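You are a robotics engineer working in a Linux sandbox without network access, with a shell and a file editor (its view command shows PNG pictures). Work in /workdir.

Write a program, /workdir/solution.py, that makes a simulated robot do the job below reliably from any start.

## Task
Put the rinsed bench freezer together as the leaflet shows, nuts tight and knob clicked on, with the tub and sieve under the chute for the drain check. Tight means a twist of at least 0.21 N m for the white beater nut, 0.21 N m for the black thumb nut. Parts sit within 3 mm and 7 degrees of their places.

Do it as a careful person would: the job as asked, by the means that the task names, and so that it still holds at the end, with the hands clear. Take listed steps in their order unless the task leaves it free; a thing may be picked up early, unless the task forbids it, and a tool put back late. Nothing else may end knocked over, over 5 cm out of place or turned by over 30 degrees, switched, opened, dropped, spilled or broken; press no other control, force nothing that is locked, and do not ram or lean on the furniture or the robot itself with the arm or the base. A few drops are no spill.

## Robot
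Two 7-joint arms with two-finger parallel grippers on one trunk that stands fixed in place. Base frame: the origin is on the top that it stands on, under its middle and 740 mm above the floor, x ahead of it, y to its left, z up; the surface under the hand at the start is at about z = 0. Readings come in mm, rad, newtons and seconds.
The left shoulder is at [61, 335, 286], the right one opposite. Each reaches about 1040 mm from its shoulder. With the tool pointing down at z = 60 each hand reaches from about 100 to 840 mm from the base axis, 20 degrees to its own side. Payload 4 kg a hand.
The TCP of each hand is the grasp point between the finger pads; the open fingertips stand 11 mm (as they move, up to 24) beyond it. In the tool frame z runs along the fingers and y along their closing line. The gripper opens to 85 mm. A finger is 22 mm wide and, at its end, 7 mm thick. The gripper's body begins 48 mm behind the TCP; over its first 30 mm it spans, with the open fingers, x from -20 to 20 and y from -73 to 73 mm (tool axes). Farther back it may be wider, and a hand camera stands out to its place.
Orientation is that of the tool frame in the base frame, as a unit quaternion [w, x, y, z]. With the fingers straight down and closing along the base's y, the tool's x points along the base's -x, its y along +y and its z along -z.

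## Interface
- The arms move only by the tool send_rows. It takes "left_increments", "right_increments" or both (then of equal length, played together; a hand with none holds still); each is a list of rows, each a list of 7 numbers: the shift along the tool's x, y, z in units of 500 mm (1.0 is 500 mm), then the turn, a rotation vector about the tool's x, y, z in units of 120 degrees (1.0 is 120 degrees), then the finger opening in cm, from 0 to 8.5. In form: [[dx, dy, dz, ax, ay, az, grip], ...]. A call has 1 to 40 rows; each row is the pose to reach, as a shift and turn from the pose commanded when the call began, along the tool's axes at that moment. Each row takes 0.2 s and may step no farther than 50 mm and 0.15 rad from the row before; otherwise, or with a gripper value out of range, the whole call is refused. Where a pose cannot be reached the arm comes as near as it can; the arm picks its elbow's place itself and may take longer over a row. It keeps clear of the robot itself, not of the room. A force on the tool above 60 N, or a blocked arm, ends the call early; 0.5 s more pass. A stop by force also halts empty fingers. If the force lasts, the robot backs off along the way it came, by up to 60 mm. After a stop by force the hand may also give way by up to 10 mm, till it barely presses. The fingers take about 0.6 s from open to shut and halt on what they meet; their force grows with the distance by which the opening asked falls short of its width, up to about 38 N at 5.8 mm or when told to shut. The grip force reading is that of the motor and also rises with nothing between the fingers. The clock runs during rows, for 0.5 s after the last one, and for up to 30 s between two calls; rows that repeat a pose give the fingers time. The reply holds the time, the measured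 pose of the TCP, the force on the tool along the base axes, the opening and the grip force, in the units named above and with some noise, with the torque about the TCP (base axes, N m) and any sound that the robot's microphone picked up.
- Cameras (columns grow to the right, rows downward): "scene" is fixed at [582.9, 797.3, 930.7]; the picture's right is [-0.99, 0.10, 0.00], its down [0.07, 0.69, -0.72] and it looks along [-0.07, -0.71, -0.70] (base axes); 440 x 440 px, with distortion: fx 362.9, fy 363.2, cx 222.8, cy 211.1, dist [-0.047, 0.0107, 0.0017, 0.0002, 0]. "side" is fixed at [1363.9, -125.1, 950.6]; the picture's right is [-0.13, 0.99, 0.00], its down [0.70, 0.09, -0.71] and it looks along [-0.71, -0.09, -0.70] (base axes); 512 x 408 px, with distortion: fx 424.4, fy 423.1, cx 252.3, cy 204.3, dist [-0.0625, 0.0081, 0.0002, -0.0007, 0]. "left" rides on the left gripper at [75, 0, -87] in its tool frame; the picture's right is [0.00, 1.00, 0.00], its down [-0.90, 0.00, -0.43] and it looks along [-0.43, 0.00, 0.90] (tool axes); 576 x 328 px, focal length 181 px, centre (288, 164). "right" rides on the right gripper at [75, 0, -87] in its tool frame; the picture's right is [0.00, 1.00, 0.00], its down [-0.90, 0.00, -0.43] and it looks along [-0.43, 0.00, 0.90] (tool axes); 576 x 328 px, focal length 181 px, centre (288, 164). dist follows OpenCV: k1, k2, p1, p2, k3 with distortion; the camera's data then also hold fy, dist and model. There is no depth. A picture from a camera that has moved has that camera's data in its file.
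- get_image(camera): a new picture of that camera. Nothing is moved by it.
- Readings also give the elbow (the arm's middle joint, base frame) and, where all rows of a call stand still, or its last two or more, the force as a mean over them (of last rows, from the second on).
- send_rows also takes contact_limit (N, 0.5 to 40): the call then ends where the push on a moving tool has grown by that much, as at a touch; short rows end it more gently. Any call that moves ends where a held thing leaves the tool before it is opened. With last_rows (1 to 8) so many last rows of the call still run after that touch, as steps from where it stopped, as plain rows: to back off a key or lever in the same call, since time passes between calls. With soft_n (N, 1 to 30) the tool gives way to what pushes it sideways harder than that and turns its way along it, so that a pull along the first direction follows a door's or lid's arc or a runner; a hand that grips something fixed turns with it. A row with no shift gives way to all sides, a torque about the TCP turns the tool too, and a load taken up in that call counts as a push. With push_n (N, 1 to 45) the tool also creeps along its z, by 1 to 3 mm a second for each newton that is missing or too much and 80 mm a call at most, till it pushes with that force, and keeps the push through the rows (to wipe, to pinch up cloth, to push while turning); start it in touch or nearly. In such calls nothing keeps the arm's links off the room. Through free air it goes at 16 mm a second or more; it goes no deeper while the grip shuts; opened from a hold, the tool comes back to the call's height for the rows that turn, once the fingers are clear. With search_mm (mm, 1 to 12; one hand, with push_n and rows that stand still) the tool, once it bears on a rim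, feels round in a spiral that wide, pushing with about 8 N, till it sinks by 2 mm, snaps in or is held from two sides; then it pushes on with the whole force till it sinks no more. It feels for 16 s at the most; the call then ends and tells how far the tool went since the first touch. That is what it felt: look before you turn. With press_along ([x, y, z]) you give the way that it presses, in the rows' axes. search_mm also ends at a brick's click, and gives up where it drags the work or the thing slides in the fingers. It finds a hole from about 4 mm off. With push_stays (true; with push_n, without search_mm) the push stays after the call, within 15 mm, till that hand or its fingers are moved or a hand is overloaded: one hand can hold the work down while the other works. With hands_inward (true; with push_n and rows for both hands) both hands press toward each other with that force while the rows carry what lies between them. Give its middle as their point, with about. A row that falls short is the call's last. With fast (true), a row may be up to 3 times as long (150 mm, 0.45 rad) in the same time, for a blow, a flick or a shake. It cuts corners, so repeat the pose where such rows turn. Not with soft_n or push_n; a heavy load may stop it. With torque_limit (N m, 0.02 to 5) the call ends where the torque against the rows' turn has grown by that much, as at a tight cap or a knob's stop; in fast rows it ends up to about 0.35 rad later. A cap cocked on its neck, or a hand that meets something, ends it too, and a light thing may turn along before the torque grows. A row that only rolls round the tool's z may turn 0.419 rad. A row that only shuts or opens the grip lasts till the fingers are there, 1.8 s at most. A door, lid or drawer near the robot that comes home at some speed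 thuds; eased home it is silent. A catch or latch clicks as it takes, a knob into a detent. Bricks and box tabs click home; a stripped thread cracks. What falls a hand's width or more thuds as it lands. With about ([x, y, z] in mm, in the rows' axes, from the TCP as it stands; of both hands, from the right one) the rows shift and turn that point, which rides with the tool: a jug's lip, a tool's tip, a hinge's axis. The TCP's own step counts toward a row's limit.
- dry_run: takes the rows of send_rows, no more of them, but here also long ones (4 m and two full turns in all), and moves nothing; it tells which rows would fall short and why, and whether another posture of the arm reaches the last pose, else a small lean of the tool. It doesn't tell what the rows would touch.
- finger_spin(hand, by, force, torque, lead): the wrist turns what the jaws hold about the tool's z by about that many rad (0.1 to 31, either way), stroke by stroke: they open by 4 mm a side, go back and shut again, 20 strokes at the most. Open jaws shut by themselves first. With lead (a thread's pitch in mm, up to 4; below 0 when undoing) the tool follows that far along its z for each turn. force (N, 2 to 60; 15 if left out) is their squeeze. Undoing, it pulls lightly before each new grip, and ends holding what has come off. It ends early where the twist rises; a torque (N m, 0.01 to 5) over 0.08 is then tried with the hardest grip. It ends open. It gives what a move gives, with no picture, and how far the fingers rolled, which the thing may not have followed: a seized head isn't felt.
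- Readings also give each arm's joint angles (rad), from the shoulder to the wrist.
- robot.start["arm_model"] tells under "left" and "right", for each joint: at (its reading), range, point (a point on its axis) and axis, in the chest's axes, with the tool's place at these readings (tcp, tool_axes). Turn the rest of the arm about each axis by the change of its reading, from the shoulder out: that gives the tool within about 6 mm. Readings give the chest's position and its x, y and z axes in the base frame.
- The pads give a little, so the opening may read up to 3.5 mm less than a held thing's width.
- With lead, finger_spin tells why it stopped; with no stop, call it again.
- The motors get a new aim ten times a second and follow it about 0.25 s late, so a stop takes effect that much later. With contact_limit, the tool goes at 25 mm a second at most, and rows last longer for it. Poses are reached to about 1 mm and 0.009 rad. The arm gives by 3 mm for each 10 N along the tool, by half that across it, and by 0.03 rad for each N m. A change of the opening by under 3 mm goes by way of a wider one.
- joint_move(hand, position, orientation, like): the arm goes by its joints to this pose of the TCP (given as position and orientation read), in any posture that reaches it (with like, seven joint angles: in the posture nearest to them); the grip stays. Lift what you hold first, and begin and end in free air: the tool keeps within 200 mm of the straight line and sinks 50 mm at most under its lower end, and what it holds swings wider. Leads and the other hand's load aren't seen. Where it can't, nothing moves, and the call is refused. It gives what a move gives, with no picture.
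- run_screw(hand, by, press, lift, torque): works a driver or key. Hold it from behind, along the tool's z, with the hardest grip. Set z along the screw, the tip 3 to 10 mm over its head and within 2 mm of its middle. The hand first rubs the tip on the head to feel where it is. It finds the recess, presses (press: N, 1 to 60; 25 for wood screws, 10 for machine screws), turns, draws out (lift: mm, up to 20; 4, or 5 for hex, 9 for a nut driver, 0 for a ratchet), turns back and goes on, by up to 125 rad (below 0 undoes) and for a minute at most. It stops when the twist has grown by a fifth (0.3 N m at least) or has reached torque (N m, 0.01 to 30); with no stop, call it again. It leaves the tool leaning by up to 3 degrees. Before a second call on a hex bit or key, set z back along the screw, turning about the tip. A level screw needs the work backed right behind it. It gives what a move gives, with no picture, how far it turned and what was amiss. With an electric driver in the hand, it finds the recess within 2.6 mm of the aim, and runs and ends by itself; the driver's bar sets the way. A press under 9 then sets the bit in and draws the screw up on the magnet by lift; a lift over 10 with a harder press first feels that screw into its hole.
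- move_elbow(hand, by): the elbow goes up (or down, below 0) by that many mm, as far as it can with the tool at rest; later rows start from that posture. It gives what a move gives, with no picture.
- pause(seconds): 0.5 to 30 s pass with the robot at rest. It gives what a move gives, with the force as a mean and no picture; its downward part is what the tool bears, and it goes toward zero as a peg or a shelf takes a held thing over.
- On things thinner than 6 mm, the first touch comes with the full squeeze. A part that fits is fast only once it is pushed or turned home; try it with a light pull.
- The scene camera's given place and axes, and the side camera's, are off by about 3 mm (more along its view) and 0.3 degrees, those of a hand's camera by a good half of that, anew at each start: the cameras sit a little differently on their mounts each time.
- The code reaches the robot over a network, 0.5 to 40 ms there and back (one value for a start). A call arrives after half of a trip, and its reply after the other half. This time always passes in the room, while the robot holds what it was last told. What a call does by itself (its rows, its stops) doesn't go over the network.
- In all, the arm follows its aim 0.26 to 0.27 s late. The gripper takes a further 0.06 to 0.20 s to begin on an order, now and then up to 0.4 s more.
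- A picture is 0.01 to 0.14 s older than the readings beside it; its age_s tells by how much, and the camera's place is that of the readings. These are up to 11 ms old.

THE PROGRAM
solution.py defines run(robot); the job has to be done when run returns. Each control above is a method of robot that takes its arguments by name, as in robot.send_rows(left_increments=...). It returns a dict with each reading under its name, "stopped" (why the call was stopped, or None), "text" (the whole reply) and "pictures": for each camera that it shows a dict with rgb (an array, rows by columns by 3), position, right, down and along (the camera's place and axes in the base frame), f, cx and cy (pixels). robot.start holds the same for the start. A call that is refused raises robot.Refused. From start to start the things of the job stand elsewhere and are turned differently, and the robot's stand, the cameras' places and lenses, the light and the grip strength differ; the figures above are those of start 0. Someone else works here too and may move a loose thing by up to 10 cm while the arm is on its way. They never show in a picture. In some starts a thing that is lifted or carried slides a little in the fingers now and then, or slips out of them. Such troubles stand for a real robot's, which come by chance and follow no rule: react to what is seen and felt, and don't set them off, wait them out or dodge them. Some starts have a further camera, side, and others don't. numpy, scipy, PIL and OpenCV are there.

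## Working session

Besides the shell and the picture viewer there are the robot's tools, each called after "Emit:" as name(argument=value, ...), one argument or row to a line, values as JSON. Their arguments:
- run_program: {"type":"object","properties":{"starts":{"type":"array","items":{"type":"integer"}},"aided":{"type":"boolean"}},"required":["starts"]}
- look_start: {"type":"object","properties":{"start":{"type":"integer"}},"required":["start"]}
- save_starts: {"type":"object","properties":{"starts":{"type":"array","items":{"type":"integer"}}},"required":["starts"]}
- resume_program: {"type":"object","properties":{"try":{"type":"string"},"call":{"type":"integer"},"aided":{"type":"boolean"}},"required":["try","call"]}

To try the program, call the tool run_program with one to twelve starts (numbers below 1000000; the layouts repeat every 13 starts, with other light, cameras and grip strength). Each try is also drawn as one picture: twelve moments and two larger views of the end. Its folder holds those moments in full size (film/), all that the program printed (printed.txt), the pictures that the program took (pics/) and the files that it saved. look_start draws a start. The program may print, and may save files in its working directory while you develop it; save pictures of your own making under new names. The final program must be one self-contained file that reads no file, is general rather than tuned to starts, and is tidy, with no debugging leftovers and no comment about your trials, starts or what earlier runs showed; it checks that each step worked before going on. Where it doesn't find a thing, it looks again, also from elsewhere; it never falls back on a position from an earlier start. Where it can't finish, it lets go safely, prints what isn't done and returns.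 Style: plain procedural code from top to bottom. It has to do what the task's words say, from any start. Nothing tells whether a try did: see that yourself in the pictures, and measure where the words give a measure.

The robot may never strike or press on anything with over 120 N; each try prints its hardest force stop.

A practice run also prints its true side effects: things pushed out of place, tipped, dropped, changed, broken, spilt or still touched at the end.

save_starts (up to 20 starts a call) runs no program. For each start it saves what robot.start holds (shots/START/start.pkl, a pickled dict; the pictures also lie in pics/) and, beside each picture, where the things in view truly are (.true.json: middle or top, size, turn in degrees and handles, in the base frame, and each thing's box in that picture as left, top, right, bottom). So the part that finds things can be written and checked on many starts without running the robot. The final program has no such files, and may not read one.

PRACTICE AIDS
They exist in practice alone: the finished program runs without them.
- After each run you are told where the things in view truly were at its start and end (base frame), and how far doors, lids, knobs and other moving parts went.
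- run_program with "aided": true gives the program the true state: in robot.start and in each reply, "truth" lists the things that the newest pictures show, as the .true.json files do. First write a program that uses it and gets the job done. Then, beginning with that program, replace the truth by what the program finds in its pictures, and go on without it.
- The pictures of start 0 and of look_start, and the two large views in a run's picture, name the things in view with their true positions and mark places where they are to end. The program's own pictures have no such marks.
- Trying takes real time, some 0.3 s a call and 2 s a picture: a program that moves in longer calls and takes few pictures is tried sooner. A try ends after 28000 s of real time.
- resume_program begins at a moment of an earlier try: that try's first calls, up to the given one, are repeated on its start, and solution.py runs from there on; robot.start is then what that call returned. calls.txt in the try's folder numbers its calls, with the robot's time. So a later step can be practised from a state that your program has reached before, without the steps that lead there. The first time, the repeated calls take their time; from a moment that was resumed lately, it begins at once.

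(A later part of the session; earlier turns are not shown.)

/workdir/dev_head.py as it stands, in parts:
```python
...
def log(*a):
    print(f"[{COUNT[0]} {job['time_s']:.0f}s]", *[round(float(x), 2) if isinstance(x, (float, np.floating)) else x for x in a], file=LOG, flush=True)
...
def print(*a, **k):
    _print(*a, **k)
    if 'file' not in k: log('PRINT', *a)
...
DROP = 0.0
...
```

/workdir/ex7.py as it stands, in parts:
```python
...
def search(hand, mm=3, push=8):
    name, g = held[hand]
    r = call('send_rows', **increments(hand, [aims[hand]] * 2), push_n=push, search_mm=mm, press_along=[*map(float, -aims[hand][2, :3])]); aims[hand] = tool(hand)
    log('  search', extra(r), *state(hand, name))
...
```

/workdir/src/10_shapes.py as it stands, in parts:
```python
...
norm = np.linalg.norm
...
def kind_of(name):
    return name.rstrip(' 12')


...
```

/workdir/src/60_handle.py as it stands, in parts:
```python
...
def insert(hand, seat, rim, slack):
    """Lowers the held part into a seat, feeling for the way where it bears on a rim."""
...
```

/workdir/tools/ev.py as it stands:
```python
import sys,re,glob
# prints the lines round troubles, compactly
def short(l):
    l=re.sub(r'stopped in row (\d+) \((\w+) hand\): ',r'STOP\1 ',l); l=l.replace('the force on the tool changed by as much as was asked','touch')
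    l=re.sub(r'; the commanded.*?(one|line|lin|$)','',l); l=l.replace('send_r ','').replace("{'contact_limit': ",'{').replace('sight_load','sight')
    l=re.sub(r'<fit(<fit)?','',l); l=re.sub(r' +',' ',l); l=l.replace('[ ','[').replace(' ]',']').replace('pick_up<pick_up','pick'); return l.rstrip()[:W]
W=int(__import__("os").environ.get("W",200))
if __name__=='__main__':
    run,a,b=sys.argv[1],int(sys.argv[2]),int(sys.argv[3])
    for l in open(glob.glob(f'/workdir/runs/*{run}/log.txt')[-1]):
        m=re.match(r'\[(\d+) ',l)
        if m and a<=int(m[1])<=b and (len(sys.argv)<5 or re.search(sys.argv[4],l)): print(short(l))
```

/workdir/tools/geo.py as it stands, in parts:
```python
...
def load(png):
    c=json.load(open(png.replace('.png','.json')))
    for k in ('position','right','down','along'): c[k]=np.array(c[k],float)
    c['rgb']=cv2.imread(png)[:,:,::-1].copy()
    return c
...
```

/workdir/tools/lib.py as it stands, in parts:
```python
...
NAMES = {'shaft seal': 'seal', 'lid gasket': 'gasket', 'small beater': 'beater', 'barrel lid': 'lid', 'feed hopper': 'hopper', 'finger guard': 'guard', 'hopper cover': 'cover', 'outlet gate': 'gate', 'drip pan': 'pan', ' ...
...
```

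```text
truly, at the end (base frame, mm): shaft seal middle [355.0, -249.0, 101.0], turned 126.0 degrees; lid gasket middle [356.0, -251.0, 173.0], turned 104.0 degrees; small beater middle [355.0, -250.0, 124.0], turned -90.0 degrees; scraper middle [355.0, -299.0, 135.0], turned -90.0 degrees; scraper middle [356.0, -202.0, 135.0], turned 90.0 degrees; barrel lid middle [355.0, -249.0, 190.0], turned 90.0 degrees; feed hopper middle [278.0, -4.0, 26.0], turned -167.0 degrees; finger guard middle [381.0, 142.0, 11.0], turned 89.0 degrees; hopper cover middle [293.0, 256.0, 13.0], turned -27.0 degrees; outlet gate middle [591.0, -366.0, 7.0], turned 156.0 degrees; drip pan middle [547.0, -250.0, 14.0], turned 0.0 degrees; drain tub middle [549.0, -250.0, 35.0], turned 61.0 degrees; small sieve middle [581.0, -133.0, 17.0], turned -14.0 degrees; outlet chute middle [502.0, -250.0, 86.0], turned 90.0 degrees; white beater nut middle [355.0, -250.0, 165.0], turned -114.0 degrees; black thumb nut middle [375.0, -159.0, 193.0], turned 12.0 degrees
Trying again: the right hand was stopped on its way: the held thing left the tool
Also: the seal has slipped out of the fingers
Trying again: the right hand was stopped on its way: the held thing left the tool
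Also: the lid has slipped out of the fingers
Trying again: the right hand was stopped on its way: the held thing left the tool
Also: the black nut 1 has slipped out of the fingers
Trying again: the right hand was stopped on its way: the held thing left the tool
Also: the black nut 2 has slipped out of the fingers
STUCK the black nut 2 is not to be seen
Trying again: the right hand was stopped on its way: the held thing left the tool
Also: the hopper has slipped out of the fingers
Trying again: the hopper is not where it was
Trying again: the hopper is not where it was
Trying again: the hopper is not where it was
Trying again: the hopper is not where it was
Trying again: the hopper is not where it was
Trying again: the hopper is not where it was
Trying again: the hopper is not where it was
Trying again: the hopper is not where it was
Trying again: the hopper is not where it was
Trying again: the hopper is not where it was
Trying again: the hopper is not where it was
Trying again: the hopper is not where it was
Trying again: the hopper is not where it was
STUCK the hopper could not be fitted
Trying again: the right hand was stopped on its way: the held thing left the tool
Also: the gate has slipped out of the fingers
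STUCK no grip gets the gate out from where it lies
Trying again: the tub sits beside its place
Trying again: the right hand was stopped on its way: the held thing left the tool
Also: the sieve has slipped out of the fingers
Trying again: the sieve is not where it was
Trying again: the sieve is not where it was
Trying again: the sieve is not where it was
Trying again: the sieve is not where it was
Trying again: the sieve is not where it was
Trying again: the sieve is not where it was
Trying again: the sieve is not where it was
Trying again: the sieve is not where it was
Trying again: the sieve is not where it was
Trying again: the sieve is not where it was
Trying again: the sieve is not where it was
Trying again: the sieve is not where it was
Trying again: the sieve is not where it was
STUCK the sieve could not be fitted
The freezer is put together.

start 37: the program ran to its end; ended at 5024 s after 1925 calls; force stops 0; side effects: sf knob on the floor; picture: runs/025_start37/film.png
truly, at the start (base frame, mm): shaft seal middle [589.0, -491.0, 6.0], turned -25.0 degrees; lid gasket middle [381.0, -459.0, 5.0], turned 102.0 degrees; small beater middle [471.0, -428.0, 26.0], turned 122.0 degrees; scraper middle [572.0, -686.0, 41.0], turned 91.0 degrees; scraper middle [571.0, -632.0, 41.0], turned 91.0 degrees; barrel lid middle [405.0, -687.0, 12.0], turned 100.0 degrees; feed hopper middle [300.0, -43.0, 29.0], turned 70.0 degrees; finger guard middle [270.0, 253.0, 11.0], turned 160.0 degrees; hopper cover middle [406.0, 101.0, 13.0], turned -79.0 degrees; outlet gate middle [570.0, -569.0, 58.0], turned 91.0 degrees; drip pan middle [546.0, -75.0, 10.0], turned -78.0 degrees; drain tub middle [537.0, 72.0, 27.0], turned 91.0 degrees; small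 sieve middle [402.0, -44.0, 18.0], turned 88.0 degrees; outlet chute middle [175.0, -155.0, 14.0], turned -85.0 degrees; white beater nut middle [604.0, -437.0, 9.0], turned 27.0 degrees; black thumb nut middle [576.0, 217.0, 9.0], turned 42.0 degrees
truly, at the end (base frame, mm): shaft seal middle [483.0, -287.0, 88.0], turned 52.0 degrees; lid gasket middle [356.0, -250.0, 173.0], turned 132.0 degrees; small beater middle [331.0, -241.0, 135.0], turned -96.0 degrees; scraper middle [572.0, -686.0, 41.0], turned 91.0 degrees; scraper middle [571.0, -632.0, 41.0], turned 91.0 degrees; barrel lid middle [355.0, -250.0, 190.0], turned 90.0 degrees; feed hopper middle [320.0, -250.0, 215.0], turned 37.0 degrees; finger guard middle [336.0, -109.0, 12.0], turned 11.0 degrees; hopper cover middle [411.0, -79.0, 17.0], turned -78.0 degrees; outlet gate middle [468.0, -249.0, 140.0], turned -90.0 degrees; drip pan middle [543.0, -70.0, 10.0], turned -79.0 degrees; drain tub middle [537.0, 71.0, 27.0], turned 91.0 degrees; small sieve middle [408.0, -44.0, 18.0], turned 95.0 degrees; outlet chute middle [115.0, -64.0, 14.0], turned 98.0 degrees; white beater nut middle [604.0, -437.0, 9.0], turned 27.0 degrees; black thumb nut middle [375.0, -159.0, 200.0], turned -19.0 degrees
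pped out of the fingers
STUCK the seal is not to be seen
Trying again: the right hand was stopped on its way: the held thing left the tool
Also: the beater has slipped out of the fingers
STUCK the beater is not to be seen
Trying again: the right hand was stopped on its way: the held thing left the tool
Also: the black nut 2 has slipped out of the fingers
STUCK the black nut 2 is not to be seen
Trying again: the right hand was stopped on its way: the held thing left the tool
Also: the hopper has slipped out of the fingers
Trying again: the right hand was stopped on its way: the held thing left the tool
Also: the guard has slipped out of the fingers
STUCK no grip gets the black nut 2 out from where it lies
Trying again: the right hand was stopped on its way: the held thing left the tool
Also: the cover has slipped out of the fingers
STUCK the cover is not to be seen
Trying again: the right hand was stopped on its way: the held thing left the tool
Also: the gate has slipped out of the fingers
Trying again: the right hand was stopped on its way: the held thing left the tool
Also: the knob has slipped out of the fingers
STUCK the knob is not to be seen
Trying again: the pan met something on its way down
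Trying again: the pan met something on its way down
Trying again: the pan met something on its way down
Trying again: the pan met something on its way down
Trying again: the pan met something on its way down
Trying again: the pan met something on its way down
Trying again: the pan met something on its way down
Trying again: the pan met something on its way down
Trying again: the pan met something on its way down
Trying again: the pan met something on its way down
Trying again: the pan met something on its way down
Trying again: the pan met something on its way down
Trying again: the pan met something on its way down
Trying again: the pan met something on its way down
STUCK the pan could not be fitted
Trying again: the chute does not go in
Trying again: the chute does not go in
Trying again: the chute does not go in
Trying again: the chute does not go in
Trying again: the chute does not go in
Trying again: the chute does not go in
Trying again: the chute does not go in
Trying again: the chute does not go in
Trying again: the chute does not go in
Trying again: the chute does not go in
Trying again: the chute does not go in
Trying again: the chute does not go in
Trying again: the chute does not go in
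STUCK the chute could not be fitted
The freezer is put together.

start 38: the program ran to its end; ended at 1700 s after 965 calls; force stops 0; side effects: none; picture: runs/025_start38/film.png
truly, at the start (base frame, mm): shaft seal middle [526.0, -338.0, 6.0], turned -112.0 degrees; lid gasket middle [355.0, -427.0, 5.0], turned 97.0 degrees; small beater middle [478.0, -450.0, 26.0], turned 105.0 degrees; scraper middle [528.0, -716.0, 41.0], turned 95.0 degrees; scraper middle [523.0, -662.0, 41.0], turned 95.0 degrees; barrel lid middle [383.0, -714.0, 12.0], turned -86.0 degrees; feed hopper middle [177.0, -178.0, 29.0], turned -45.0 degrees; finger guard middle [272.0, 139.0, 11.0], turned 93.0 degrees; hopper cover middle [409.0, 139.0, 13.0], turned -8.0 degrees; outlet gate middle [517.0, -599.0, 58.0], turned 95.0 degrees; drip pan middle [541.0, -94.0, 10.0], turned 88.0 degrees; drain tub middle [566.0, 34.0, 27.0], turned 94.0 degrees; small sieve middle [402.0, -21.0, 18.0], turned 94.0 degrees; outlet chute middle [466.0, 41.0, 14.0], turned 99.0 degrees; white beater nut middle [616.0, -293.0, 9.0], turned 25.0 degrees; black thumb nut middle [537.0, 187.0, 9.0], turned 31.0 degrees
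truly, at the end (base frame, mm): 
Trying again: the right hand was stopped on its way: the held thing left the tool
Also: the gasket has slipped out of the fingers
STUCK the gasket is not to be seen
Trying again: the right hand was stopped on its way: the held thing left the tool
Also: the seal has slipped out of the fingers
Trying again: the right hand was stopped on its way: the held thing left the tool
Also: the beater has slipped out of the fingers
STUCK the beater is not to be seen
Trying again: the right hand was stopped on its way: the held thing left the tool
Also: the lid has slipped out of the fingers
STUCK the lid is not to be seen
Trying again: the gate met something on its way down
Trying again: the gate does not go in
Trying again: the gate does not go in
Trying again: the gate does not go in
Trying again: the gate does not go in
Trying again: the right hand was stopped on its way: the held thing left the tool
Also: the pan has slipped out of the fingers
STUCK the pan is not to be seen
The freezer is put together.

start 39: the program ran to its end; ended at 2417 s after 1201 calls; force stops 0; side effects: sf knob on the floor; sf tray on the floor; picture: runs/025_start39/film.png
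truly, at the start (base frame, mm): shaft seal middle [595.0, -152.0, 6.0], turned 19.0 degrees; lid gasket middle [529.0, -348.0, 5.0], turned 127.0 degrees; small beater middle [655.0, -246.0, 26.0], turned 173.0 degrees; scraper middle [836.0, -268.0, 41.0], turned 143.0 degrees; scraper middle [793.0, -236.0, 41.0], turned 143.0 degrees; barrel lid middle [717.0, -470.0, 12.0], turned 46.0 degrees; feed hopper middle [141.0, -11.0, 29.0], turned 122.0 degrees; finger guard middle [200.0, -75.0, 11.0], turned 169.0 degrees; hopper cover middle [123.0, 109.0, 13.0], turned 36.0 degrees; outlet gate middle [742.0, -197.0, 58.0], turned 143.0 degrees; drip pan middle [415.0, 67.0, 10.0], turned 143.0 degrees; drain tub middle [310.0, 153.0, 27.0], turned 131.0 degrees; small sieve middle [263.0, 22.0, 18.0], turned 139.0 degrees; outlet chute middle [226.0, 237.0, 14.0], turned 126.0 degrees; white beater nut middle [582.0, 24.0, 9.0], turned 52.0 degrees; black thumb nut middle [134.0, 221.0, 9.0], turned 70.0 degrees
truly, at the end (base frame, mm): shaft seal middle [392.0, -173.0, 101.0], turned 20.0 degrees; lid gasket middle [487.0, -279.0, 74.0], turned 89.0 degrees; small beater middle [393.0, -174.0, 124.0], turned 135.0 degrees; scraper middle [797.0, -315.0, 33.0], turned 143.0 degrees; scraper middle [809.0, -250.0, 40.0], turned 143.0 degrees; barrel lid middle [392.0, -173.0, 188.0], turned 135.0 degrees; feed hopper middle [101.0, -22.0, 26.0], turned 113.0 degrees; finger guard middle [200.0, -75.0, 11.0], turned 169.0 degrees; hopper cover middle [123.0, 109.0, 13.0], turned 36.0 degrees; outlet gate middle [473.0, -93.0, 140.0], turned 135.0 degrees; drip pan middle [640.0, 177.0, -730.0], turned -111.0 degrees; drain tub middle [318.0, 150.0, 27.0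], turned 128.0 degrees; small sieve middle [263.0, 22.0, 18.0], turned 139.0 degrees; outlet chute middle [322.0, 152.0, 38.0], turned 166.0 degrees; white beater nut middle [392.0, -173.0, 165.0], turned 39.0 degrees; black thumb nut middle [342.0, -95.0, 200.0], turned 61.0 degrees
o: the gasket has slipped out of the fingers
STUCK the gasket is not to be seen
Trying again: the right hand was stopped on its way: the held thing left the tool
Also: the scraper 1 has slipped out of the fingers
Trying again: the fingers did not shut on the scraper 1 as they should
Trying again: the scraper 1 does not go in
Also: the scraper 1 met something on its way down
Trying again: the scraper 1 is not where it was
Trying again: the fingers did not shut on the scraper 1 as they should
Trying again: the fingers did not shut on the scraper 1 as they should
STUCK the scraper 1 is not to be seen
Trying again: the fingers did not shut on the scraper 2 as they should
Trying again: the scraper 2 is not where it was
Trying again: the fingers did not shut on the scraper 2 as they should
Trying again: the fingers did not shut on the scraper 2 as they should
Trying again: the fingers did not shut on the scraper 2 as they should
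Trying again: the fingers did not shut on the scraper 2 as they should
Trying again: the fingers did not shut on the scraper 2 as they should
Trying again: the fingers did not shut on the scraper 2 as they should
Trying again: the fingers did not shut on the scraper 2 as they should
Trying again: the fingers did not shut on the scraper 2 as they should
Trying again: the fingers did not shut on the scraper 2 as they should
STUCK the scraper 2 is not to be seen
Trying again: the right hand was stopped on its way: the held thing left the tool
Also: the black nut 1 has slipped out of the fingers
Trying again: the right hand was stopped on its way: the held thing left the tool
Also: the black nut 2 has slipped out of the fingers
Trying again: the right hand was stopped on its way: the held thing left the tool
Also: the hopper has slipped out of the fingers
STUCK the hopper is not to be seen
Trying again: the right hand was stopped on its way: stopped in row 10 (right hand): the held thing left the tool; the commanded pose is now the measured one
Also: the knob has slipped out of the fingers
STUCK the knob is not to be seen
Trying again: the right hand was stopped on its way: the held thing left the tool
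Also: the pan has slipped out of the fingers
STUCK the pan is not to be seen
Trying again: the right hand was stopped on its way: stopped in row 10 (right hand): the held thing left the tool; the commanded pose is now the measured one
Also: the chute has slipped out of the fingers
STUCK the chute is not to be seen
The freezer is put together.

start 40: the program ran to its end; ended at 8008 s after 2847 calls; force stops 0; side effects: none; picture: runs/025_start40/film.png
truly, at the start (base frame, mm): shaft seal middle [606.0, -433.0, 6.0], turned -173.0 degrees; lid gasket middle [388.0, -464.0, 5.0], turned 78.0 degrees; small beater middle [467.0, -418.0, 26.0], turned 138.0 degrees; scraper middle [603.0, -643.0, 41.0], turned 92.0 degrees; scraper middle [601.0, -589.0, 41.0], turned 92.0 degrees; barrel lid middle [424.0, -738.0, 12.0], turned 71.0 degrees; feed hopper middle [200.0, 39.0, 29.0], turned 116.0 degrees; finger guard middle [288.0, 131.0, 11.0], turned -148.0 degrees; hopper cover middle [396.0, 229.0, 13.0], turned 102.0 degrees; outlet gate middle [598.0, -525.0, 58.0], turned 92.0 degrees; drip pan middle [545.0, -93.0, 10.0], turned -4.0 degrees; drain tub middle [579.0, 45.0, 27.0], turned 100.0 degrees; small sieve middle [403.0, -42.0, 18.0], turned 94.0 degrees; outlet chute middle [465.0, 103.0, 14.0], turned 87.0 degrees; white beater nut middle [575.0, -719.0, 9.0], turned 131.0 degrees; black thumb nut middle [465.0, 302.0, 9.0], turned -57.0 degrees
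truly, at the end (base frame, mm): shaft seal middle [355.0, -250.0, 101.0], turned -97.0 degrees; lid gasket middle [389.0, -277.0, 182.0], turned 73.0 degrees; small beater middle [380.0, -561.0, 31.0], turned 23.0 degrees; scraper middle [657.0, -642.0, 41.0], turned 114.0 degrees; scraper middle [634.0, -591.0, 41.0], turned 114.0 degrees; barrel lid middle [376.0, -252.0, 198.0], turned 103.0 degrees; feed hopper middle [341.0, -259.0, 223.0], turned 55.0 degrees; finger guard middle [341.0, -258.0, 237.0], turned 144.0 degrees; hopper cover middle [478.0, 26.0, 13.0], turned 3.0 degrees; outlet gate middle [572.0, -524.0, 23.0], turned 112.0 degrees; drip pan middle [548.0, -250.0, 14.0], turned -1.0 degrees; drain tub middle [548.0, -252.0, 35.0], turned 71.0 degrees; small sieve middle [548.0, -218.0, 53.0], turned 90.0 degrees; outlet chute middle [502.0, -250.0, 85.0], turned 90.0 degrees; white beater nut middle [575.0, -719.0, 9.0], turned 131.0 degrees; black thumb nut middle [375.0, -159.0, 200.0], turned -92.0 degrees
Trying again: the right hand was stopped on its way: the held thing left the tool
Also: the gasket has slipped out of the fingers
STUCK the gasket is not to be seen
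Trying again: the seal does not go in
Trying again: the seal does not go in
Trying again: the seal does not go in
Trying again: the seal does not go in
Trying again: the seal has slipped out of the fingers
STUCK the seal is not to be seen
Trying again: the right hand was stopped on its way: the held thing left the tool
Also: the beater has slipped out of the fingers
STUCK the beater is not to be seen
Trying again: the lid does not go in
Trying again: the lid does not go in
Trying again: the lid does not go in
Trying again: the right hand was stopped on its way: the held thing left the tool
Also: the black nut 2 has slipped out of the fingers
Trying again: the right hand was stopped on its way: the held thing left the tool
Also: the cover has slipped out of the fingers
STUCK the cover is not to be seen
Trying again: the gate does not go in
Trying again: the gate does not go in
Trying again: the gate does not go in
Also: the gate has slipped out of the fingers
Trying again: the gate does not go in
Trying again: the gate does not go in
Trying again: the gate does not go in
Trying again: the gate does not go in
Trying again: the gate is not where it was
Trying again: the gate does not go in
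Also: the gate does not go in
Trying again: the gate is not where it was
Trying again: the fingers did not shut on the gate as they should
STUCK the gate is not to be seen
Trying again: the right hand was stopped on its way: the held thing left the tool
Also: the tub has slipped out of the fingers
Trying again: the right hand was stopped on its way: the held thing left the tool
Also: the chute has slipped out of the fingers
The freezer is put together.

start 41: the program ran to its end; ended at 1433 s after 791 calls; force stops 0; side effects: none; picture: runs/025_start41/film.png
truly, at the start (base frame, mm): shaft seal middle [612.0, -401.0, 6.0], turned -175.0 degrees; lid gasket middle [303.0, -440.0, 5.0], turned -83.0 degrees; small beater middle [491.0, -463.0, 26.0], turned 132.0 degrees; scraper middle [560.0, -705.0, 41.0], turned 94.0 degrees; scraper middle [557.0, -651.0, 41.0], turned 94.0 degrees; barrel lid middle [359.0, -740.0, 12.0], turned 162.0 degrees; feed hopper middle [298.0, 86.0, 29.0], turned 79.0 degrees; finger guard middle [413.0, 20.0, 11.0], turned -69.0 degrees; hopper cover middle [323.0, 247.0, 13.0], turned 4.0 degrees; outlet gate middle [553.0, -588.0, 58.0], turned 94.0 degrees; drip pan middle [526.0, -95.0, 10.0], turned 92.0 degrees; drain tub middle [568.0, 67.0, 27.0], turned 92.0 degrees; small sieve middle [271.0, -85.0, 18.0], turned 176.0 degrees; outlet chute middle [455.0, 153.0, 14.0], turned 148.0 degrees; white beater nut middle [611.0, -497.0, 9.0], turned 166.0 degrees; black thumb nut middle [227.0, 101.0, 9.0], turned -50.0 degrees
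truly, at the end (base frame, mm): shaft seal middle [355.0, -250.0, 101.0], turned -162.0 degrees; lid gasket middle [356.0, -250.0, 173.0], turned 100.0 degrees; small beater middle [355.0, -249.0, 124.0], turned -91.0 degrees; scraper middle [354.0, -298.0, 135.0], turned -90.0 degrees; scraper middle [560.0, -674.0, 40.0], turned 94.0 degrees; barrel lid middle [354.0, -250.0, 190.0], turned 90.0 degrees; feed hopper middle [320.0, -250.0, 215.0], turned -126.0 degrees; finger guard middle [349.0, -212.0, 196.0], turned 13.0 degrees; hopper cover middle [320.0, -250.0, 251.0], turned -41.0 degrees; outlet gate middle [469.0, -250.0, 140.0], turned -90.0 degrees; drip pan middle [548.0, -250.0, 14.0], turned 0.0 degrees; drain tub middle [549.0, -249.0, 35.0], turned 45.0 degrees; small sieve middle [268.0, -86.0, 18.0], turned 177.0 degrees; outlet chute middle [502.0, -250.0, 85.0], turned 90.0 degrees; white beater nut middle [355.0, -250.0, 165.0], turned -134.0 degrees; black thumb nut middle [375.0, -341.0, 200.0], turned -68.0 degrees
Trying again: the right hand was stopped on its way: the held thing left the tool
Also: the gasket has slipped out of the fingers
Trying again: the beater is not where it was
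Trying again: the right hand was stopped on its way: the held thing left the tool
Also: the scraper 2 has slipped out of the fingers
STUCK the scraper 2 is not to be seen
Trying again: the right hand was stopped on its way: the held thing left the tool
Also: the hopper has slipped out of the fingers
Trying again: the hopper is not where it was
Trying again: the hopper is not where it was
Trying again: the right hand was stopped on its way: the held thing left the tool
Also: the guard has slipped out of the fingers
STUCK the guard is not to be seen
Trying again: the right hand was stopped on its way: the held thing left the tool
Also: the knob has slipped out of the fingers
STUCK the knob is not to be seen
Trying again: the right hand was stopped on its way: the held thing left the tool
Also: the tub has slipped out of the fingers
STUCK the tub is not to be seen
The freezer is put together.

start 42: the program ran to its end; ended at 1585 s after 984 calls; force stops 0; side effects: none; picture: runs/025_start42/film.png
truly, at the start (base frame, mm): shaft seal middle [423.0, -577.0, 6.0], turned 44.0 degrees; lid gasket middle [420.0, -450.0, 5.0], turned 85.0 degrees; small beater middle [357.0, -472.0, 27.0], turned 158.0 degrees; scraper middle [569.0, -681.0, 41.0], turned 84.0 degrees; scraper middle [575.0, -627.0, 41.0], turned 84.0 degrees; barrel lid middle [401.0, -743.0, 12.0], turned -55.0 degrees; feed hopper middle [366.0, 18.0, 29.0], turned 172.0 degrees; finger guard middle [467.0, 105.0, 11.0], turned -17.0 degrees; hopper cover middle [612.0, 250.0, 13.0], turned -180.0 degrees; outlet gate middle [581.0, -564.0, 58.0], turned 84.0 degrees; drip pan middle [517.0, -94.0, 10.0], turned 87.0 degrees; drain tub middle [575.0, 54.0, 27.0],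 turned 93.0 degrees; small sieve middle [283.0, -97.0, 18.0], turned -167.0 degrees; outlet chute middle [554.0, 147.0, 14.0], turned 2.0 degrees; white beater nut middle [609.0, -438.0, 9.0], turned -1.0 degrees; black thumb nut middle [477.0, 185.0, 9.0], turned 10.0 degrees
truly, at the end (base frame, mm): shaft seal middle [355.0, -250.0, 101.0], turned 127.0 degrees; lid gasket middle [355.0, -249.0, 173.0], turned 33.0 degrees; small beater middle [521.0, -605.0, 28.0], turned 154.0 degrees; scraper middle [570.0, -684.0, 42.0], turned 84.0 degrees; scraper middle [575.0, -642.0, 46.0], turned 83.0 degrees; barrel lid middle [354.0, -250.0, 190.0], turned 90.0 degrees; feed hopper middle [321.0, -251.0, 215.0], turned 143.0 degrees; finger guard middle [320.0, -251.0, 229.0], turned -47.0 degrees; hopper cover middle [535.0, -242.0, 21.0], turned 107.0 degrees; outlet gate middle [557.0, -418.0, 21.0], turned 109.0 degrees; drip pan middle [547.0, -249.0, 14.0], turned 0.0 degrees; drain tub middle [605.0, 33.0, 27.0], turned 81.0 degrees; small sieve middle [283.0, -97.0, 18.0], turned -167.0 degrees; outlet chute middle [502.0, -250.0, 85.0], turned 90.0 degrees; white beater nut middle [609.0, -438.0, 9.0], turned -1.0 degrees; black thumb nut middle [375.0, -159.0, 200.0], turned -16.0 degrees
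Trying again: the right hand was stopped on its way: the held thing left the tool
Also: the gasket has slipped out of the fingers
Trying again: the right hand was stopped on its way: the held thing left the tool
Also: the seal has slipped out of the fingers
Trying again: the fingers did not shut on the seal as they should
Trying again: the right hand was stopped on its way: the held thing left the tool
Also: the beater has slipped out of the fingers
STUCK the beater is not to be seen
Trying again: the right hand was stopped on its way: the held thing left the tool
Also: the black nut 1 has slipped out of the fingers
Trying again: the left hand was stopped on its way: the held thing left the tool
Also: the cover has slipped out of the fingers
STUCK the cover is not to be seen
Trying again: the right hand was stopped on its way: the held thing left the tool
Also: the gate has slipped out of the fingers
STUCK no grip gets the gate out from where it lies
Trying again: the tub met something on its way down
Trying again: the tub met something on its way down
Trying again: the tub met something on its way down
Trying again: the tub met something on its way down
Trying again: the tub met something on its way down
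Trying again: the tub met something on its way down
Trying again: the tub met something on its way down
Trying again: the tub met something on its way down
Trying again: the tub met something on its way down
Trying again: the tub met something on its way down
Trying again: the tub met something on its way down
Trying again: the tub met something on its way down
Trying again: the tub met something on its way down
Trying again: the tub met something on its way down
STUCK the tub could not be fitted
The freezer is put together.

start 43: the program ran to its end; ended at 1111 s after 1198 calls; force stops 0; side effects: none; picture: runs/025_start43/film.png
truly, at the start (base frame, mm): shaft seal middle [564.0, -68.0, 6.0], turned -101.0 degrees; lid gasket middle [490.0, -303.0, 5.0], turned 135.0 degrees; small beater middle [590.0, -207.0, 26.0], turned -179.0 degrees; scraper middle [815.0, -254.0, 41.0], turned 140.0 degrees; scraper middle [774.0, -220.0, 41.0], turned 140.0 degrees; barrel lid middle [707.0, -437.0, 12.0], turned 43.0 degrees; feed hopper middle [183.0, -79.0, 29.0], turned -81.0 degrees; finger guard middle [143.0, 377.0, 11.0], turned 109.0 degrees; hopper cover middle [114.0, 108.0, 13.0], turned -167.0 degrees; outlet gate middle [725.0, -179.0, 58.0], turned 140.0 degrees; drip pan middle [387.0, 103.0, 10.0], turned 133.0 degrees; drain tub middle [298.0, 212.0, 27.0], turned 128.0 degrees; small sieve middle [252.0, 47.0, 18.0], turned 136.0 degrees; outlet chute middle [186.0, 183.0, 14.0], turned 134.0 degrees; white beater nut middle [632.0, -63.0, 9.0], turned 51.0 degrees; black thumb nut middle [195.0, 326.0, 9.0], turned -66.0 degrees
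truly, at the end (base frame, mm): shaft seal middle [357.0, -138.0, 101.0], turned -113.0 degrees; lid gasket middle [357.0, -137.0, 173.0], turned 149.0 degrees; small beater middle [281.0, -152.0, 207.0], turned 168.0 degrees; scraper middle [815.0, -254.0, 41.0], turned 140.0 degrees; scraper middle [774.0, -220.0, 41.0], turned 140.0 degrees; barrel lid middle [357.0, -138.0, 190.0], turned 135.0 degrees; feed hopper middle [183.0, -79.0, 29.0], turned -81.0 degrees; finger guard middle [143.0, 377.0, 11.0], turned 109.0 degrees; hopper cover middle [114.0, 108.0, 13.0], turned -167.0 degrees; outlet gate middle [725.0, -179.0, 58.0], turned 140.0 degrees; drip pan middle [387.0, 103.0, 10.0], turned 133.0 degrees; drain tub middle [298.0, 212.0, 27.0], turned 128.0 degrees; small sieve middle [252.0, 47.0, 18.0], turned 136.0 degrees; outlet chute middle [186.0, 183.0, 14.0], turned 134.0 degrees; white beater nut middle [632.0, -63.0, 9.0], turned 51.0 degrees; black thumb nut middle [195.0, 326.0, 9.0], turned -66.0 degrees
es not get to [390. 590. 340.]
The left arm keeps its posture: it found no way there; nothing moved
The left arm keeps its posture: it found no way there; nothing moved
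The left arm keeps its posture: it found no way there; nothing moved
Trying again: the left hand does not get to [390. 590. 340.]
The left arm keeps its posture: it found no way there; nothing moved
The left arm keeps its posture: it found no way there; nothing moved
The left arm keeps its posture: it found no way there; nothing moved
Trying again: the left hand does not get to [390. 590. 340.]
The left arm keeps its posture: it found no way there; nothing moved
The left arm keeps its posture: it found no way there; nothing moved
The left arm keeps its posture: it found no way there; nothing moved
Trying again: the left hand does not get to [390. 590. 340.]
The left arm keeps its posture: it found no way there; nothing moved
The left arm keeps its posture: it found no way there; nothing moved
The left arm keeps its posture: it found no way there; nothing moved
Trying again: the left hand does not get to [390. 590. 340.]
The left arm keeps its posture: it found no way there; nothing moved
The left arm keeps its posture: it found no way there; nothing moved
The left arm keeps its posture: it found no way there; nothing moved
Trying again: the left hand does not get to [390. 590. 340.]
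The left arm keeps its posture: it found no way there; nothing moved
The left arm keeps its posture: it found no way there; nothing moved
The left arm keeps its posture: it found no way there; nothing moved
Trying again: the left hand does not get to [390. 590. 340.]
The left arm keeps its posture: it found no way there; nothing moved
The left arm keeps its posture: it found no way there; nothing moved
The left arm keeps its posture: it found no way there; nothing moved
Trying again: the left hand does not get to [390. 590. 340.]
The left arm keeps its posture: it found no way there; nothing moved
The left arm keeps its posture: it found no way there; nothing moved
The left arm keeps its posture: it found no way there; nothing moved
Trying again: the left hand does not get to [390. 590. 340.]
STUCK the chute could not be fitted
The freezer is put together.
The left arm keeps its posture: it found no way there; nothing moved
The left arm keeps its posture: it found no way there; nothing moved
The left arm keeps its posture: it found no way there; nothing moved
Also: the left hand does not get to [390. 590. 340.]

start 44: the program ran to its end; ended at 1255 s after 641 calls; force stops 0; side effects: none; picture: runs/025_start44/film.png
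truly, at the start (base frame, mm): shaft seal middle [560.0, -407.0, 6.0], turned -114.0 degrees; lid gasket middle [358.0, -452.0, 5.0], turned 93.0 degrees; small beater middle [409.0, -469.0, 27.0], turned 119.0 degrees; scraper middle [601.0, -677.0, 41.0], turned 92.0 degrees; scraper middle [599.0, -623.0, 41.0], turned 92.0 degrees; barrel lid middle [426.0, -708.0, 12.0], turned -68.0 degrees; feed hopper middle [340.0, 45.0, 29.0], turned 89.0 degrees; finger guard middle [463.0, 167.0, 11.0], turned -11.0 degrees; hopper cover middle [403.0, 272.0, 13.0], turned 110.0 degrees; outlet gate middle [597.0, -559.0, 58.0], turned 92.0 degrees; drip pan middle [550.0, -61.0, 10.0], turned 84.0 degrees; drain tub middle [569.0, 89.0, 27.0], turned 96.0 degrees; small sieve middle [340.0, -74.0, 18.0], turned 17.0 degrees; outlet chute middle [171.0, -211.0, 14.0], turned -108.0 degrees; white beater nut middle [509.0, -369.0, 9.0], turned -92.0 degrees; black thumb nut middle [383.0, 106.0, 9.0], turned 13.0 degrees
truly, at the end (base frame, mm): shaft seal middle [355.0, -250.0, 101.0], turned -98.0 degrees; lid gasket middle [356.0, -250.0, 173.0], turned 122.0 degrees; small beater middle [497.0, -565.0, 26.0], turned -109.0 degrees; scraper middle [601.0, -677.0, 41.0], turned 92.0 degrees; scraper middle [600.0, -623.0, 41.0], turned 92.0 degrees; barrel lid middle [355.0, -250.0, 190.0], turned 90.0 degrees; feed hopper middle [502.0, 50.0, 29.0], turned -45.0 degrees; finger guard middle [463.0, 167.0, 11.0], turned -11.0 degrees; hopper cover middle [403.0, 272.0, 13.0], turned 110.0 degrees; outlet gate middle [468.0, -250.0, 140.0], turned -90.0 degrees; drip pan middle [548.0, -251.0, 14.0], turned 0.0 degrees; drain tub middle [536.0, -257.0, 46.0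], turned 97.0 degrees; small sieve middle [340.0, -74.0, 18.0], turned 17.0 degrees; outlet chute middle [502.0, -250.0, 85.0], turned 90.0 degrees; white beater nut middle [509.0, -369.0, 9.0], turned -92.0 degrees; black thumb nut middle [375.0, -159.0, 200.0], turned -17.0 degrees
Trying again: the right hand was stopped on its way: the held thing left the tool
Also: the beater has slipped out of the fingers
STUCK the beater is not to be seen
Trying again: the right hand was stopped on its way: the held thing left the tool
Also: the hopper has slipped out of the fingers
STUCK the hopper is not to be seen
Trying again: the left hand was stopped on its way: the held thing left the tool
Also: the knob has slipped out of the fingers
STUCK the knob is not to be seen
Trying again: the right hand was stopped on its way: the held thing left the tool
Also: the tub has slipped out of the fingers
STUCK the tub is not to be seen
Trying again: the fingers did not shut on the chute as they should
The freezer is put together.
```

```bash
cd /workdir; cat > tools/drops.py <<'E'
import re,glob,sys,numpy as np
rows=[]
for f in sorted(glob.glob(f'/workdir/runs/{sys.argv[1]}/log.txt')):
    run=f.split('start')[1][:2].strip('/'); L=open(f).read().split('\n')
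    for i,l in enumerate(L):
        m=re.match(r'\[(\d+) \d+s\] DROP (.*?) row (\d+) of (\d+) \[(.*?)\] in freezer \[(.*?)\]',l)
        if not m: continue
        name=m[2]; p=np.array(m[5].split(),float); fz=np.array(m[6].split(),float)
        t=next((x for x in L[i:] if f'TRUTH {name} ' in x),''); T=eval(t.split(name,1)[1]) if t else []
        T=min(T,key=lambda t:np.hypot(*(np.array(t[0])-p)[:2]),default=None)
        end=next((x for x in L[i:] if re.search(rf'STATE \d+ {name}$|STUCK',x)),'?')
        k=L.index(end) if end!='?' else len(L)
        tries=sum('Trying' in x for x in L[i:k])-1
        res='ok' if 'STATE' in end else 'unseen' if 'seen' in end else 'nogrip' if 'no grip' in end else 'FAIL'
        rows.append((name.rstrip(' 12'),f"{run}@{m[1]} fz{fz.round().astype(int).tolist()} "+(f"flew {np.hypot(*(np.array(T[0])-p)[:2]):.0f} z{T[0][2]:.0f} t{T[1]}" if T else '-')+f" {res}{tries or ''}"))
last=None
for n,r in sorted(rows): print((n+':\n' if n!=last else '')+'   '+r); last=n
E
python3 tools/drops.py '025*' | tr -d ',' 
```

```text
beater:
   37@198 fz[0 0 184] flew 25 z135 t90 unseen
   38@226 fz[0 0 182] - unseen
   40@524 fz[216 -277 124] flew 194 z31 t139 unseen
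   42@206 fz[211 -312 124] flew 62 z28 t163 unseen
   43@116 fz[53 -68 206] flew 378 z34 t10 unseen
   44@131 fz[109 -122 184] flew 197 z26 t180 unseen
black nut:
   33@306 fz[253 457 69] flew 849 z-731 t0 unseen
   33@393 fz[102 203 170] flew 948 z-731 t0 unseen
   34@412 fz[140 184 130] flew 153 z200 t0 ok
   36@270 fz[-56 305 80] flew 124 z9 t180 ok
   36@313 fz[248 171 93] flew 242 z193 t180 unseen
   37@327 fz[173 274 86] flew 238 z200 t0 unseen
   39@727 fz[108 283 106] flew 179 z9 t0 ok
   39@785 fz[91 268 111] flew 22 z9 t0 ok
   40@1065 fz[-164 201 133] flew 213 z200 t0 ok
   42@313 fz[100 262 127] flew 19 z9 t0 ok
chute:
   34@675 fz[172 33 116] flew 143 z25 t90 unseen
   40@2810 fz[110 354 39] flew 6 z14 t0 ok
cover:
   35@408 fz[0 41 260] flew 5 z197 t0 unseen
   37@542 fz[50 166 224] flew 9 z17 t1 unseen
   40@1161 fz[75 314 108] flew 5 z25 t42 unseen
   42@431 fz[101 111 222] flew 66 z17 t0 unseen
gasket:
   38@67 fz[11 -84 200] flew 115 z31 t160 unseen
   39@65 fz[-2 -136 216] flew 9 z74 t71 unseen
   40@81 fz[13 -27 216] flew 30 z178 t4 unseen
   41@68 fz[-2 -61 216] flew 164 z5 t180 ok
   42@82 fz[41 -76 213] flew 129 z5 t180 ok
gate:
   33@568 fz[196 -106 105] flew 56 z13 t82 nogrip2
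   34@567 fz[216 -234 58] flew 114 z5 t88 nogrip
   35@496 fz[193 -160 98] flew 65 z21 t90 unseen
   36@644 fz[201 -138 89] flew 52 z8 t84 nogrip
   37@633 fz[195 -154 98] flew 38 z9 t82 ok
   42@520 fz[226 -252 90] flew 88 z21 t90 nogrip
guard:
   37@455 fz[-21 20 260] flew 121 z12 t140 nogrip
   41@453 fz[-18 20 260] flew 21 z196 t140 unseen
hopper:
   33@481 fz[-44 131 200] flew 240 z26 t65 unseen
   34@479 fz[-81 12 216] flew 185 z29 t180 unseen
   36@400 fz[-68 183 172] flew 63 z26 t65 FAIL13
   37@414 fz[-55 207 112] flew 2 z29 t0 ok
   39@828 fz[-65 294 116] flew 41 z26 t65 unseen
   41@362 fz[-9 214 176] flew 88 z26 t65 ok2
   44@284 fz[-3 75 224] flew 269 z29 t180 unseen
knob:
   37@708 fz[146 44 206] - unseen
   41@582 fz[205 208 124] - unseen
   44@398 fz[177 129 169] - unseen
lid:
   33@264 fz[45 -400 124] flew 16 z12 t0 ok
   35@280 fz[98 -325 124] flew 11 z16 t3 ok
   36@220 fz[77 -394 124] flew 11 z12 t0 ok
   38@313 fz[26 -29 216] - unseen
pan:
   33@822 fz[201 24 116] flew 13 z28 t9 unseen
   35@583 fz[196 8 116] flew 1 z20 t5 unseen
   38@865 fz[189 70 184] - unseen
   39@1028 fz[182 56 206] flew 241 z-730 t0 unseen
scraper:
   33@157 fz[198 -162 124] flew 8 z33 t0 unseen
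   34@155 fz[64 -90 204] flew 26 z180 t73 unseen
   39@194 fz[243 -329 124] flew 11 z47 t52 unseen5
   41@193 fz[201 -385 81] flew 39 z40 t86 unseen
seal:
   36@97 fz[106 -53 194] flew 136 z6 t0 ok
   37@111 fz[76 -38 194] flew 60 z96 t67 unseen
   38@154 fz[170 -88 95] flew 18 z12 t90 ok
   42@131 fz[80 -189 170] flew 40 z12 t90 ok1
sieve:
   36@751 fz[149 103 184] flew 78 z17 t177 FAIL13
tub:
   34@610 fz[222 308 44] flew 10 z27 t0 ok
   40@2749 fz[221 89 47] flew 50 z27 t0 ok
   41@690 fz[192 0 50] flew 1 z35 t0 unseen
   44@506 fz[192 0 50] flew 14 z46 t24 unseen
white nut:
   35@176 fz[235 -132 100] flew 589 z-727 t90 unseen1
```

```bash
cd /workdir; cat > /tmp/mv.py <<'E'
import pickle,glob,numpy as np,sys
sys.path.insert(0,'/workdir/tools')
from lib import NAMES,kind_of
for d in sorted(glob.glob('runs/024*')+glob.glob('runs/015*')):
    try: M=pickle.load(open(d+'/meta.pkl','rb'))
    except Exception as e: continue
    last={}; handled=set()
    for m in M:
        for h,(n,g) in m['held'].items(): handled.add(kind_of(n))
        if 'inspect' in m['who']: handled.add(kind_of(m['name']))
        for t in m['truth'] or []:
            k=NAMES.get(t['name'],t['name'])
            if k=='scraper' or k in handled: continue
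            c=np.array(t['centre'])
            if k in last and np.linalg.norm(c-last[k][0])>12 and c[2]<70 and 'inspect' not in m['who']: print(d[5:],k,'moved',np.linalg.norm(c-last[k][0]).round(),'between',last[k][1],m['n'],'target',m['name'],m['who'][:30])
            last[k]=(c,m['n'])
E
python3 /tmp/mv.py | awk '{print}' | cut -c1-130 | head -50
```

```text
015_start12 black nut moved 357.0 between 6 6 target None survey<survey<run
015_start12 black nut moved 357.0 between 6 9 target None look_over_table<survey<survey
015_start12 black nut moved 357.0 between 9 9 target None look_over_table<survey<survey
015_start12 black nut moved 357.0 between 9 12 target None look_over_table<survey<survey
015_start12 black nut moved 357.0 between 12 12 target None look_over_table<survey<survey
015_start12 black nut moved 357.0 between 12 15 target None look_over_table<survey<survey
015_start12 black nut moved 357.0 between 15 15 target None look_over_table<survey<survey
015_start12 black nut moved 357.0 between 15 18 target None look_over_table<survey<survey
015_start12 black nut moved 357.0 between 18 18 target None look_over_table<survey<survey
015_start12 black nut moved 357.0 between 18 21 target None look_over_table<survey<survey
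015_start12 black nut moved 357.0 between 21 21 target None look_over_table<survey<survey
015_start12 black nut moved 357.0 between 21 24 target None look_over_table<survey<survey
015_start12 black nut moved 357.0 between 27 27 target None look_over_table<survey<survey
015_start12 black nut moved 357.0 between 27 30 target None measure_freezer<survey<survey
015_start12 black nut moved 357.0 between 30 30 target None measure_freezer<survey<survey
015_start12 black nut moved 357.0 between 30 33 target None measure_freezer<survey<survey
015_start12 black nut moved 357.0 between 33 33 target None measure_freezer<survey<survey
015_start12 black nut moved 357.0 between 33 36 target None measure_freezer<survey<survey
015_start12 black nut moved 357.0 between 36 36 target None measure_freezer<survey<survey
015_start12 black nut moved 357.0 between 36 39 target None look_over_table<survey<survey
015_start12 black nut moved 357.0 between 52 52 target None measure_freezer<survey<survey
015_start12 black nut moved 357.0 between 52 55 target None measure_freezer<survey<survey
015_start12 black nut moved 357.0 between 55 55 target None measure_freezer<survey<survey
015_start12 black nut moved 357.0 between 55 58 target None measure_freezer<survey<survey
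015_start12 black nut moved 357.0 between 58 58 target None measure_freezer<survey<survey
015_start12 black nut moved 357.0 between 58 62 target gasket pick_up<pick_up<fit
015_start12 black nut moved 357.0 between 62 62 target gasket pick_up<pick_up<fit
015_start12 black nut moved 357.0 between 62 67 target gasket sight_load<pick_up<pick_up
015_start12 black nut moved 357.0 between 67 67 target gasket sight_load<pick_up<pick_up
015_start12 black nut moved 357.0 between 67 74 target gasket seek<fit<fit
015_start12 black nut moved 357.0 between 74 74 target gasket seek<fit<fit
015_start12 black nut moved 357.0 between 74 77 target gasket pick_up<pick_up<fit
015_start12 black nut moved 357.0 between 77 77 target gasket pick_up<pick_up<fit
015_start12 black nut moved 357.0 between 77 82 target gasket sight_load<pick_up<pick_up
015_start12 black nut moved 357.0 between 82 82 target gasket sight_load<pick_up<pick_up
015_start12 black nut moved 357.0 between 82 89 target gasket seek<fit<fit
015_start12 black nut moved 357.0 between 89 89 target gasket seek<fit<fit
015_start12 black nut moved 357.0 between 89 92 target gasket seek<fit<fit
015_start12 black nut moved 357.0 between 92 92 target gasket seek<fit<fit
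015_start12 black nut moved 357.0 between 92 95 target gasket seek<fit<fit
015_start12 black nut moved 357.0 between 95 95 target gasket seek<fit<fit
015_start12 black nut moved 357.0 between 95 98 target gasket look_over_table<seek<fit
015_start12 black nut moved 357.0 between 98 98 target gasket look_over_table<seek<fit
015_start12 black nut moved 357.0 between 98 101 target gasket look_over_table<seek<fit
015_start12 black nut moved 357.0 between 101 101 target gasket look_over_table<seek<fit
015_start12 black nut moved 357.0 between 101 104 target gasket look_over_table<seek<fit
015_start12 black nut moved 357.0 between 104 104 target gasket look_over_table<seek<fit
015_start12 black nut moved 357.0 between 104 107 target gasket look_over_table<seek<fit
015_start12 black nut moved 357.0 between 107 107 target gasket look_over_table<seek<fit
015_start12 black nut moved 357.0 between 107 110 target gasket look_over_table<seek<fit
```

```bash
cd /workdir; sed -i "s/if k=='scraper' or/if k in ('scraper','black nut') or/" /tmp/mv.py; python3 /tmp/mv.py | cut -c1-120 | head -20
```

```text
015_start2 beater moved 58.0 between 110 117 target beater seek<fit<fit
015_start20 tub moved 73.0 between 237 244 target black nut 2 pick_up<pick_up<fit
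015_start20 tub moved 759.0 between 340 345 target knob sight_load<pick_up<pick_up
015_start4 gasket moved 85.0 between 60 67 target gasket seek<fit<fit
024_start34 sieve moved 113.0 between 466 476 target sieve look_round<seek<fit
024_start37 lid moved 83.0 between 69 77 target gasket look_closely<locate<pick_up
024_start40 gate moved 214.0 between 423 433 target gate look_round<seek<fit
024_start43 lid moved 33.0 between 199 209 target lid look_round<seek<fit
024_start43 guard moved 144.0 between 431 445 target guard look_closely<locate<pick_up
```

```bash
cd /workdir; grep -n "does not get to" runs/025_start43/log.txt | head -2 | cut -c1-150; n=$(grep "does not get to" runs/025_start43/log.txt | head -1 | sed 's/\[\([0-9]*\) .*/\1/'); W=290 python3 tools/ev.py 025_start43 $((n-22)) $((n+1)) | grep -v FIT; grep -n "^$((n-1))\b\|^$((n-3))\b" runs/025_start43/calls.txt | cut -c1-300
```

```text
191:[246 478s] PRINT Trying again: the left hand does not get to [390. 590. 340.]
205:[258 486s] PRINT Trying again: the left hand does not get to [390. 590. 340.]
[225 451s] . travel<pick l [10.1 202.4 65.4] w 48.8 F [0.3 1.6 0.7]
[226 453s] . arrive<pick l {6} [10.4 205.1 28.5] w 48.8 F [-0.8 0.2 0.]
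[227 454s] . set_fingers<pick l [10.4 205. 28.2] w 27.8 F [0.5 0.4 1.1]
[228 456s] . arrive<pick l {12} [10.7 203.9 57.7] w 27.8 F [-0.1 -0.7 0.4] load [4.9 484.6 29.5] t0
[229 461s] . travel<park<travel r [390.8 -589.7 340.7] w 51.6 F [0.3 0.3 0.]
[230 463s] . travel<carry<set_down l [-51. 168.5 44.6] w 27.8 F [-0.6 0.1 1.1] load [-63.8 503.2 16.4] t0
[233 465s] . arrive<carry<set_down l {6} [-51. 167.2 39.8] w 27.8 F [0.6 -0.2 -0.8] load [-64.7 502.3 11.6] t0
[234 467s] . set_down<shift l {4} [-50.8 165.8 28.6] w 27.8 F [0.2 -0.4 1.5] load [-65.5 501.1 0.4] t0 STOP8 touch
[235 468s] . set_fingers<let_go<set_down l [-51.6 165.7 28.3] w 34.0 F [0.2 -0.4 -0.8]
[236 469s] . rise<let_go<set_down l {10} [-52.4 166.3 48.8] w 34.0 F [-0.6 0.1 0.2]
[236 469s] PICK black nut 1 right lean 0 rolls 33 -3 open 49.6 36.6 [-43. 170.3 0.] -> [306.2 -59.1 190.5]
[237 470s] . travel<park<travel l [-29.7 142. 122.] w 34.0 F [0.6 -0.1 -0.3] left hand out of reach, approached as far as the arm can: row 4 (row 4: the arm would meet the robot's body; short by 5.0 mm and 0.017 rad)
[238 472s] . travel<park<travel l [-31.4 140.2 150.7] w 34.0 F [-0.5 -1.5 -0.4] left hand out of reach, approached as far as the arm can: row 2 (row 2: the arm would meet the robot's body; short by 30.0 mm and 0.0 rad)
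[239 474s] . straighten<travel<park l joint_ [-31.4 140.4 150.8] w 34.0 F [-0.5 0.2 -0.4]
[240 475s] . travel<park<travel l [-31.1 140.3 153.4] w 34.0 F [0.4 0.1 -1.1] left hand out of reach, approached as far as the arm can: row 1 (row 1: the arm would meet the robot's body; short by 4.0 mm and 0.0 rad)
[241 475s] . travel<park<travel l [-31.2 140.1 153.3] w 34.0 F [0.6 0.3 0.5] left hand out of reach, approached as far as the arm can: row 1 (row 1: the arm would meet the robot's body; short by 27.0 mm and 0.0 rad)
[242 475s] PRINT The left arm keeps its posture: it found no way there; nothing moved
[243 476s] . travel<park<travel l [-31.2 140.2 153.3] w 34.0 F [-0.6 -0.2 -1.2] left hand out of reach, approached as far as the arm can: row 1 (row 1: the arm would meet the robot's body; short by 6.0 mm and 0.0 rad)
[244 477s] . travel<park<travel l [-31.2 140.2 153.3] w 34.0 F [-0.4 -0.1 0.1] left hand out of reach, approached as far as the arm can: row 1 (row 1: the arm would meet the robot's body; short by 26.0 mm and 0.0 rad)
[245 477s] PRINT The left arm keeps its posture: it found no way there; nothing moved
[246 478s] . travel<park<travel l [-31.2 140.2 153.3] w 34.0 F [0.8 -1.2 -0.3] left hand out of reach, approached as far as the arm can: row 1 (row 1: the arm would meet the robot's body; short by 7.0 mm and 0.0 rad)
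[246 478s] PRINT Trying again: the left hand does not get to [390. 590. 340.]
[247 479s] . set_fingers<recover r [390.6 -589.3 340.7] w 59.4 F [-0.4 0.8 0.5]
243:243 477.0 s send_rows
245:245 478.8 s send_rows
```

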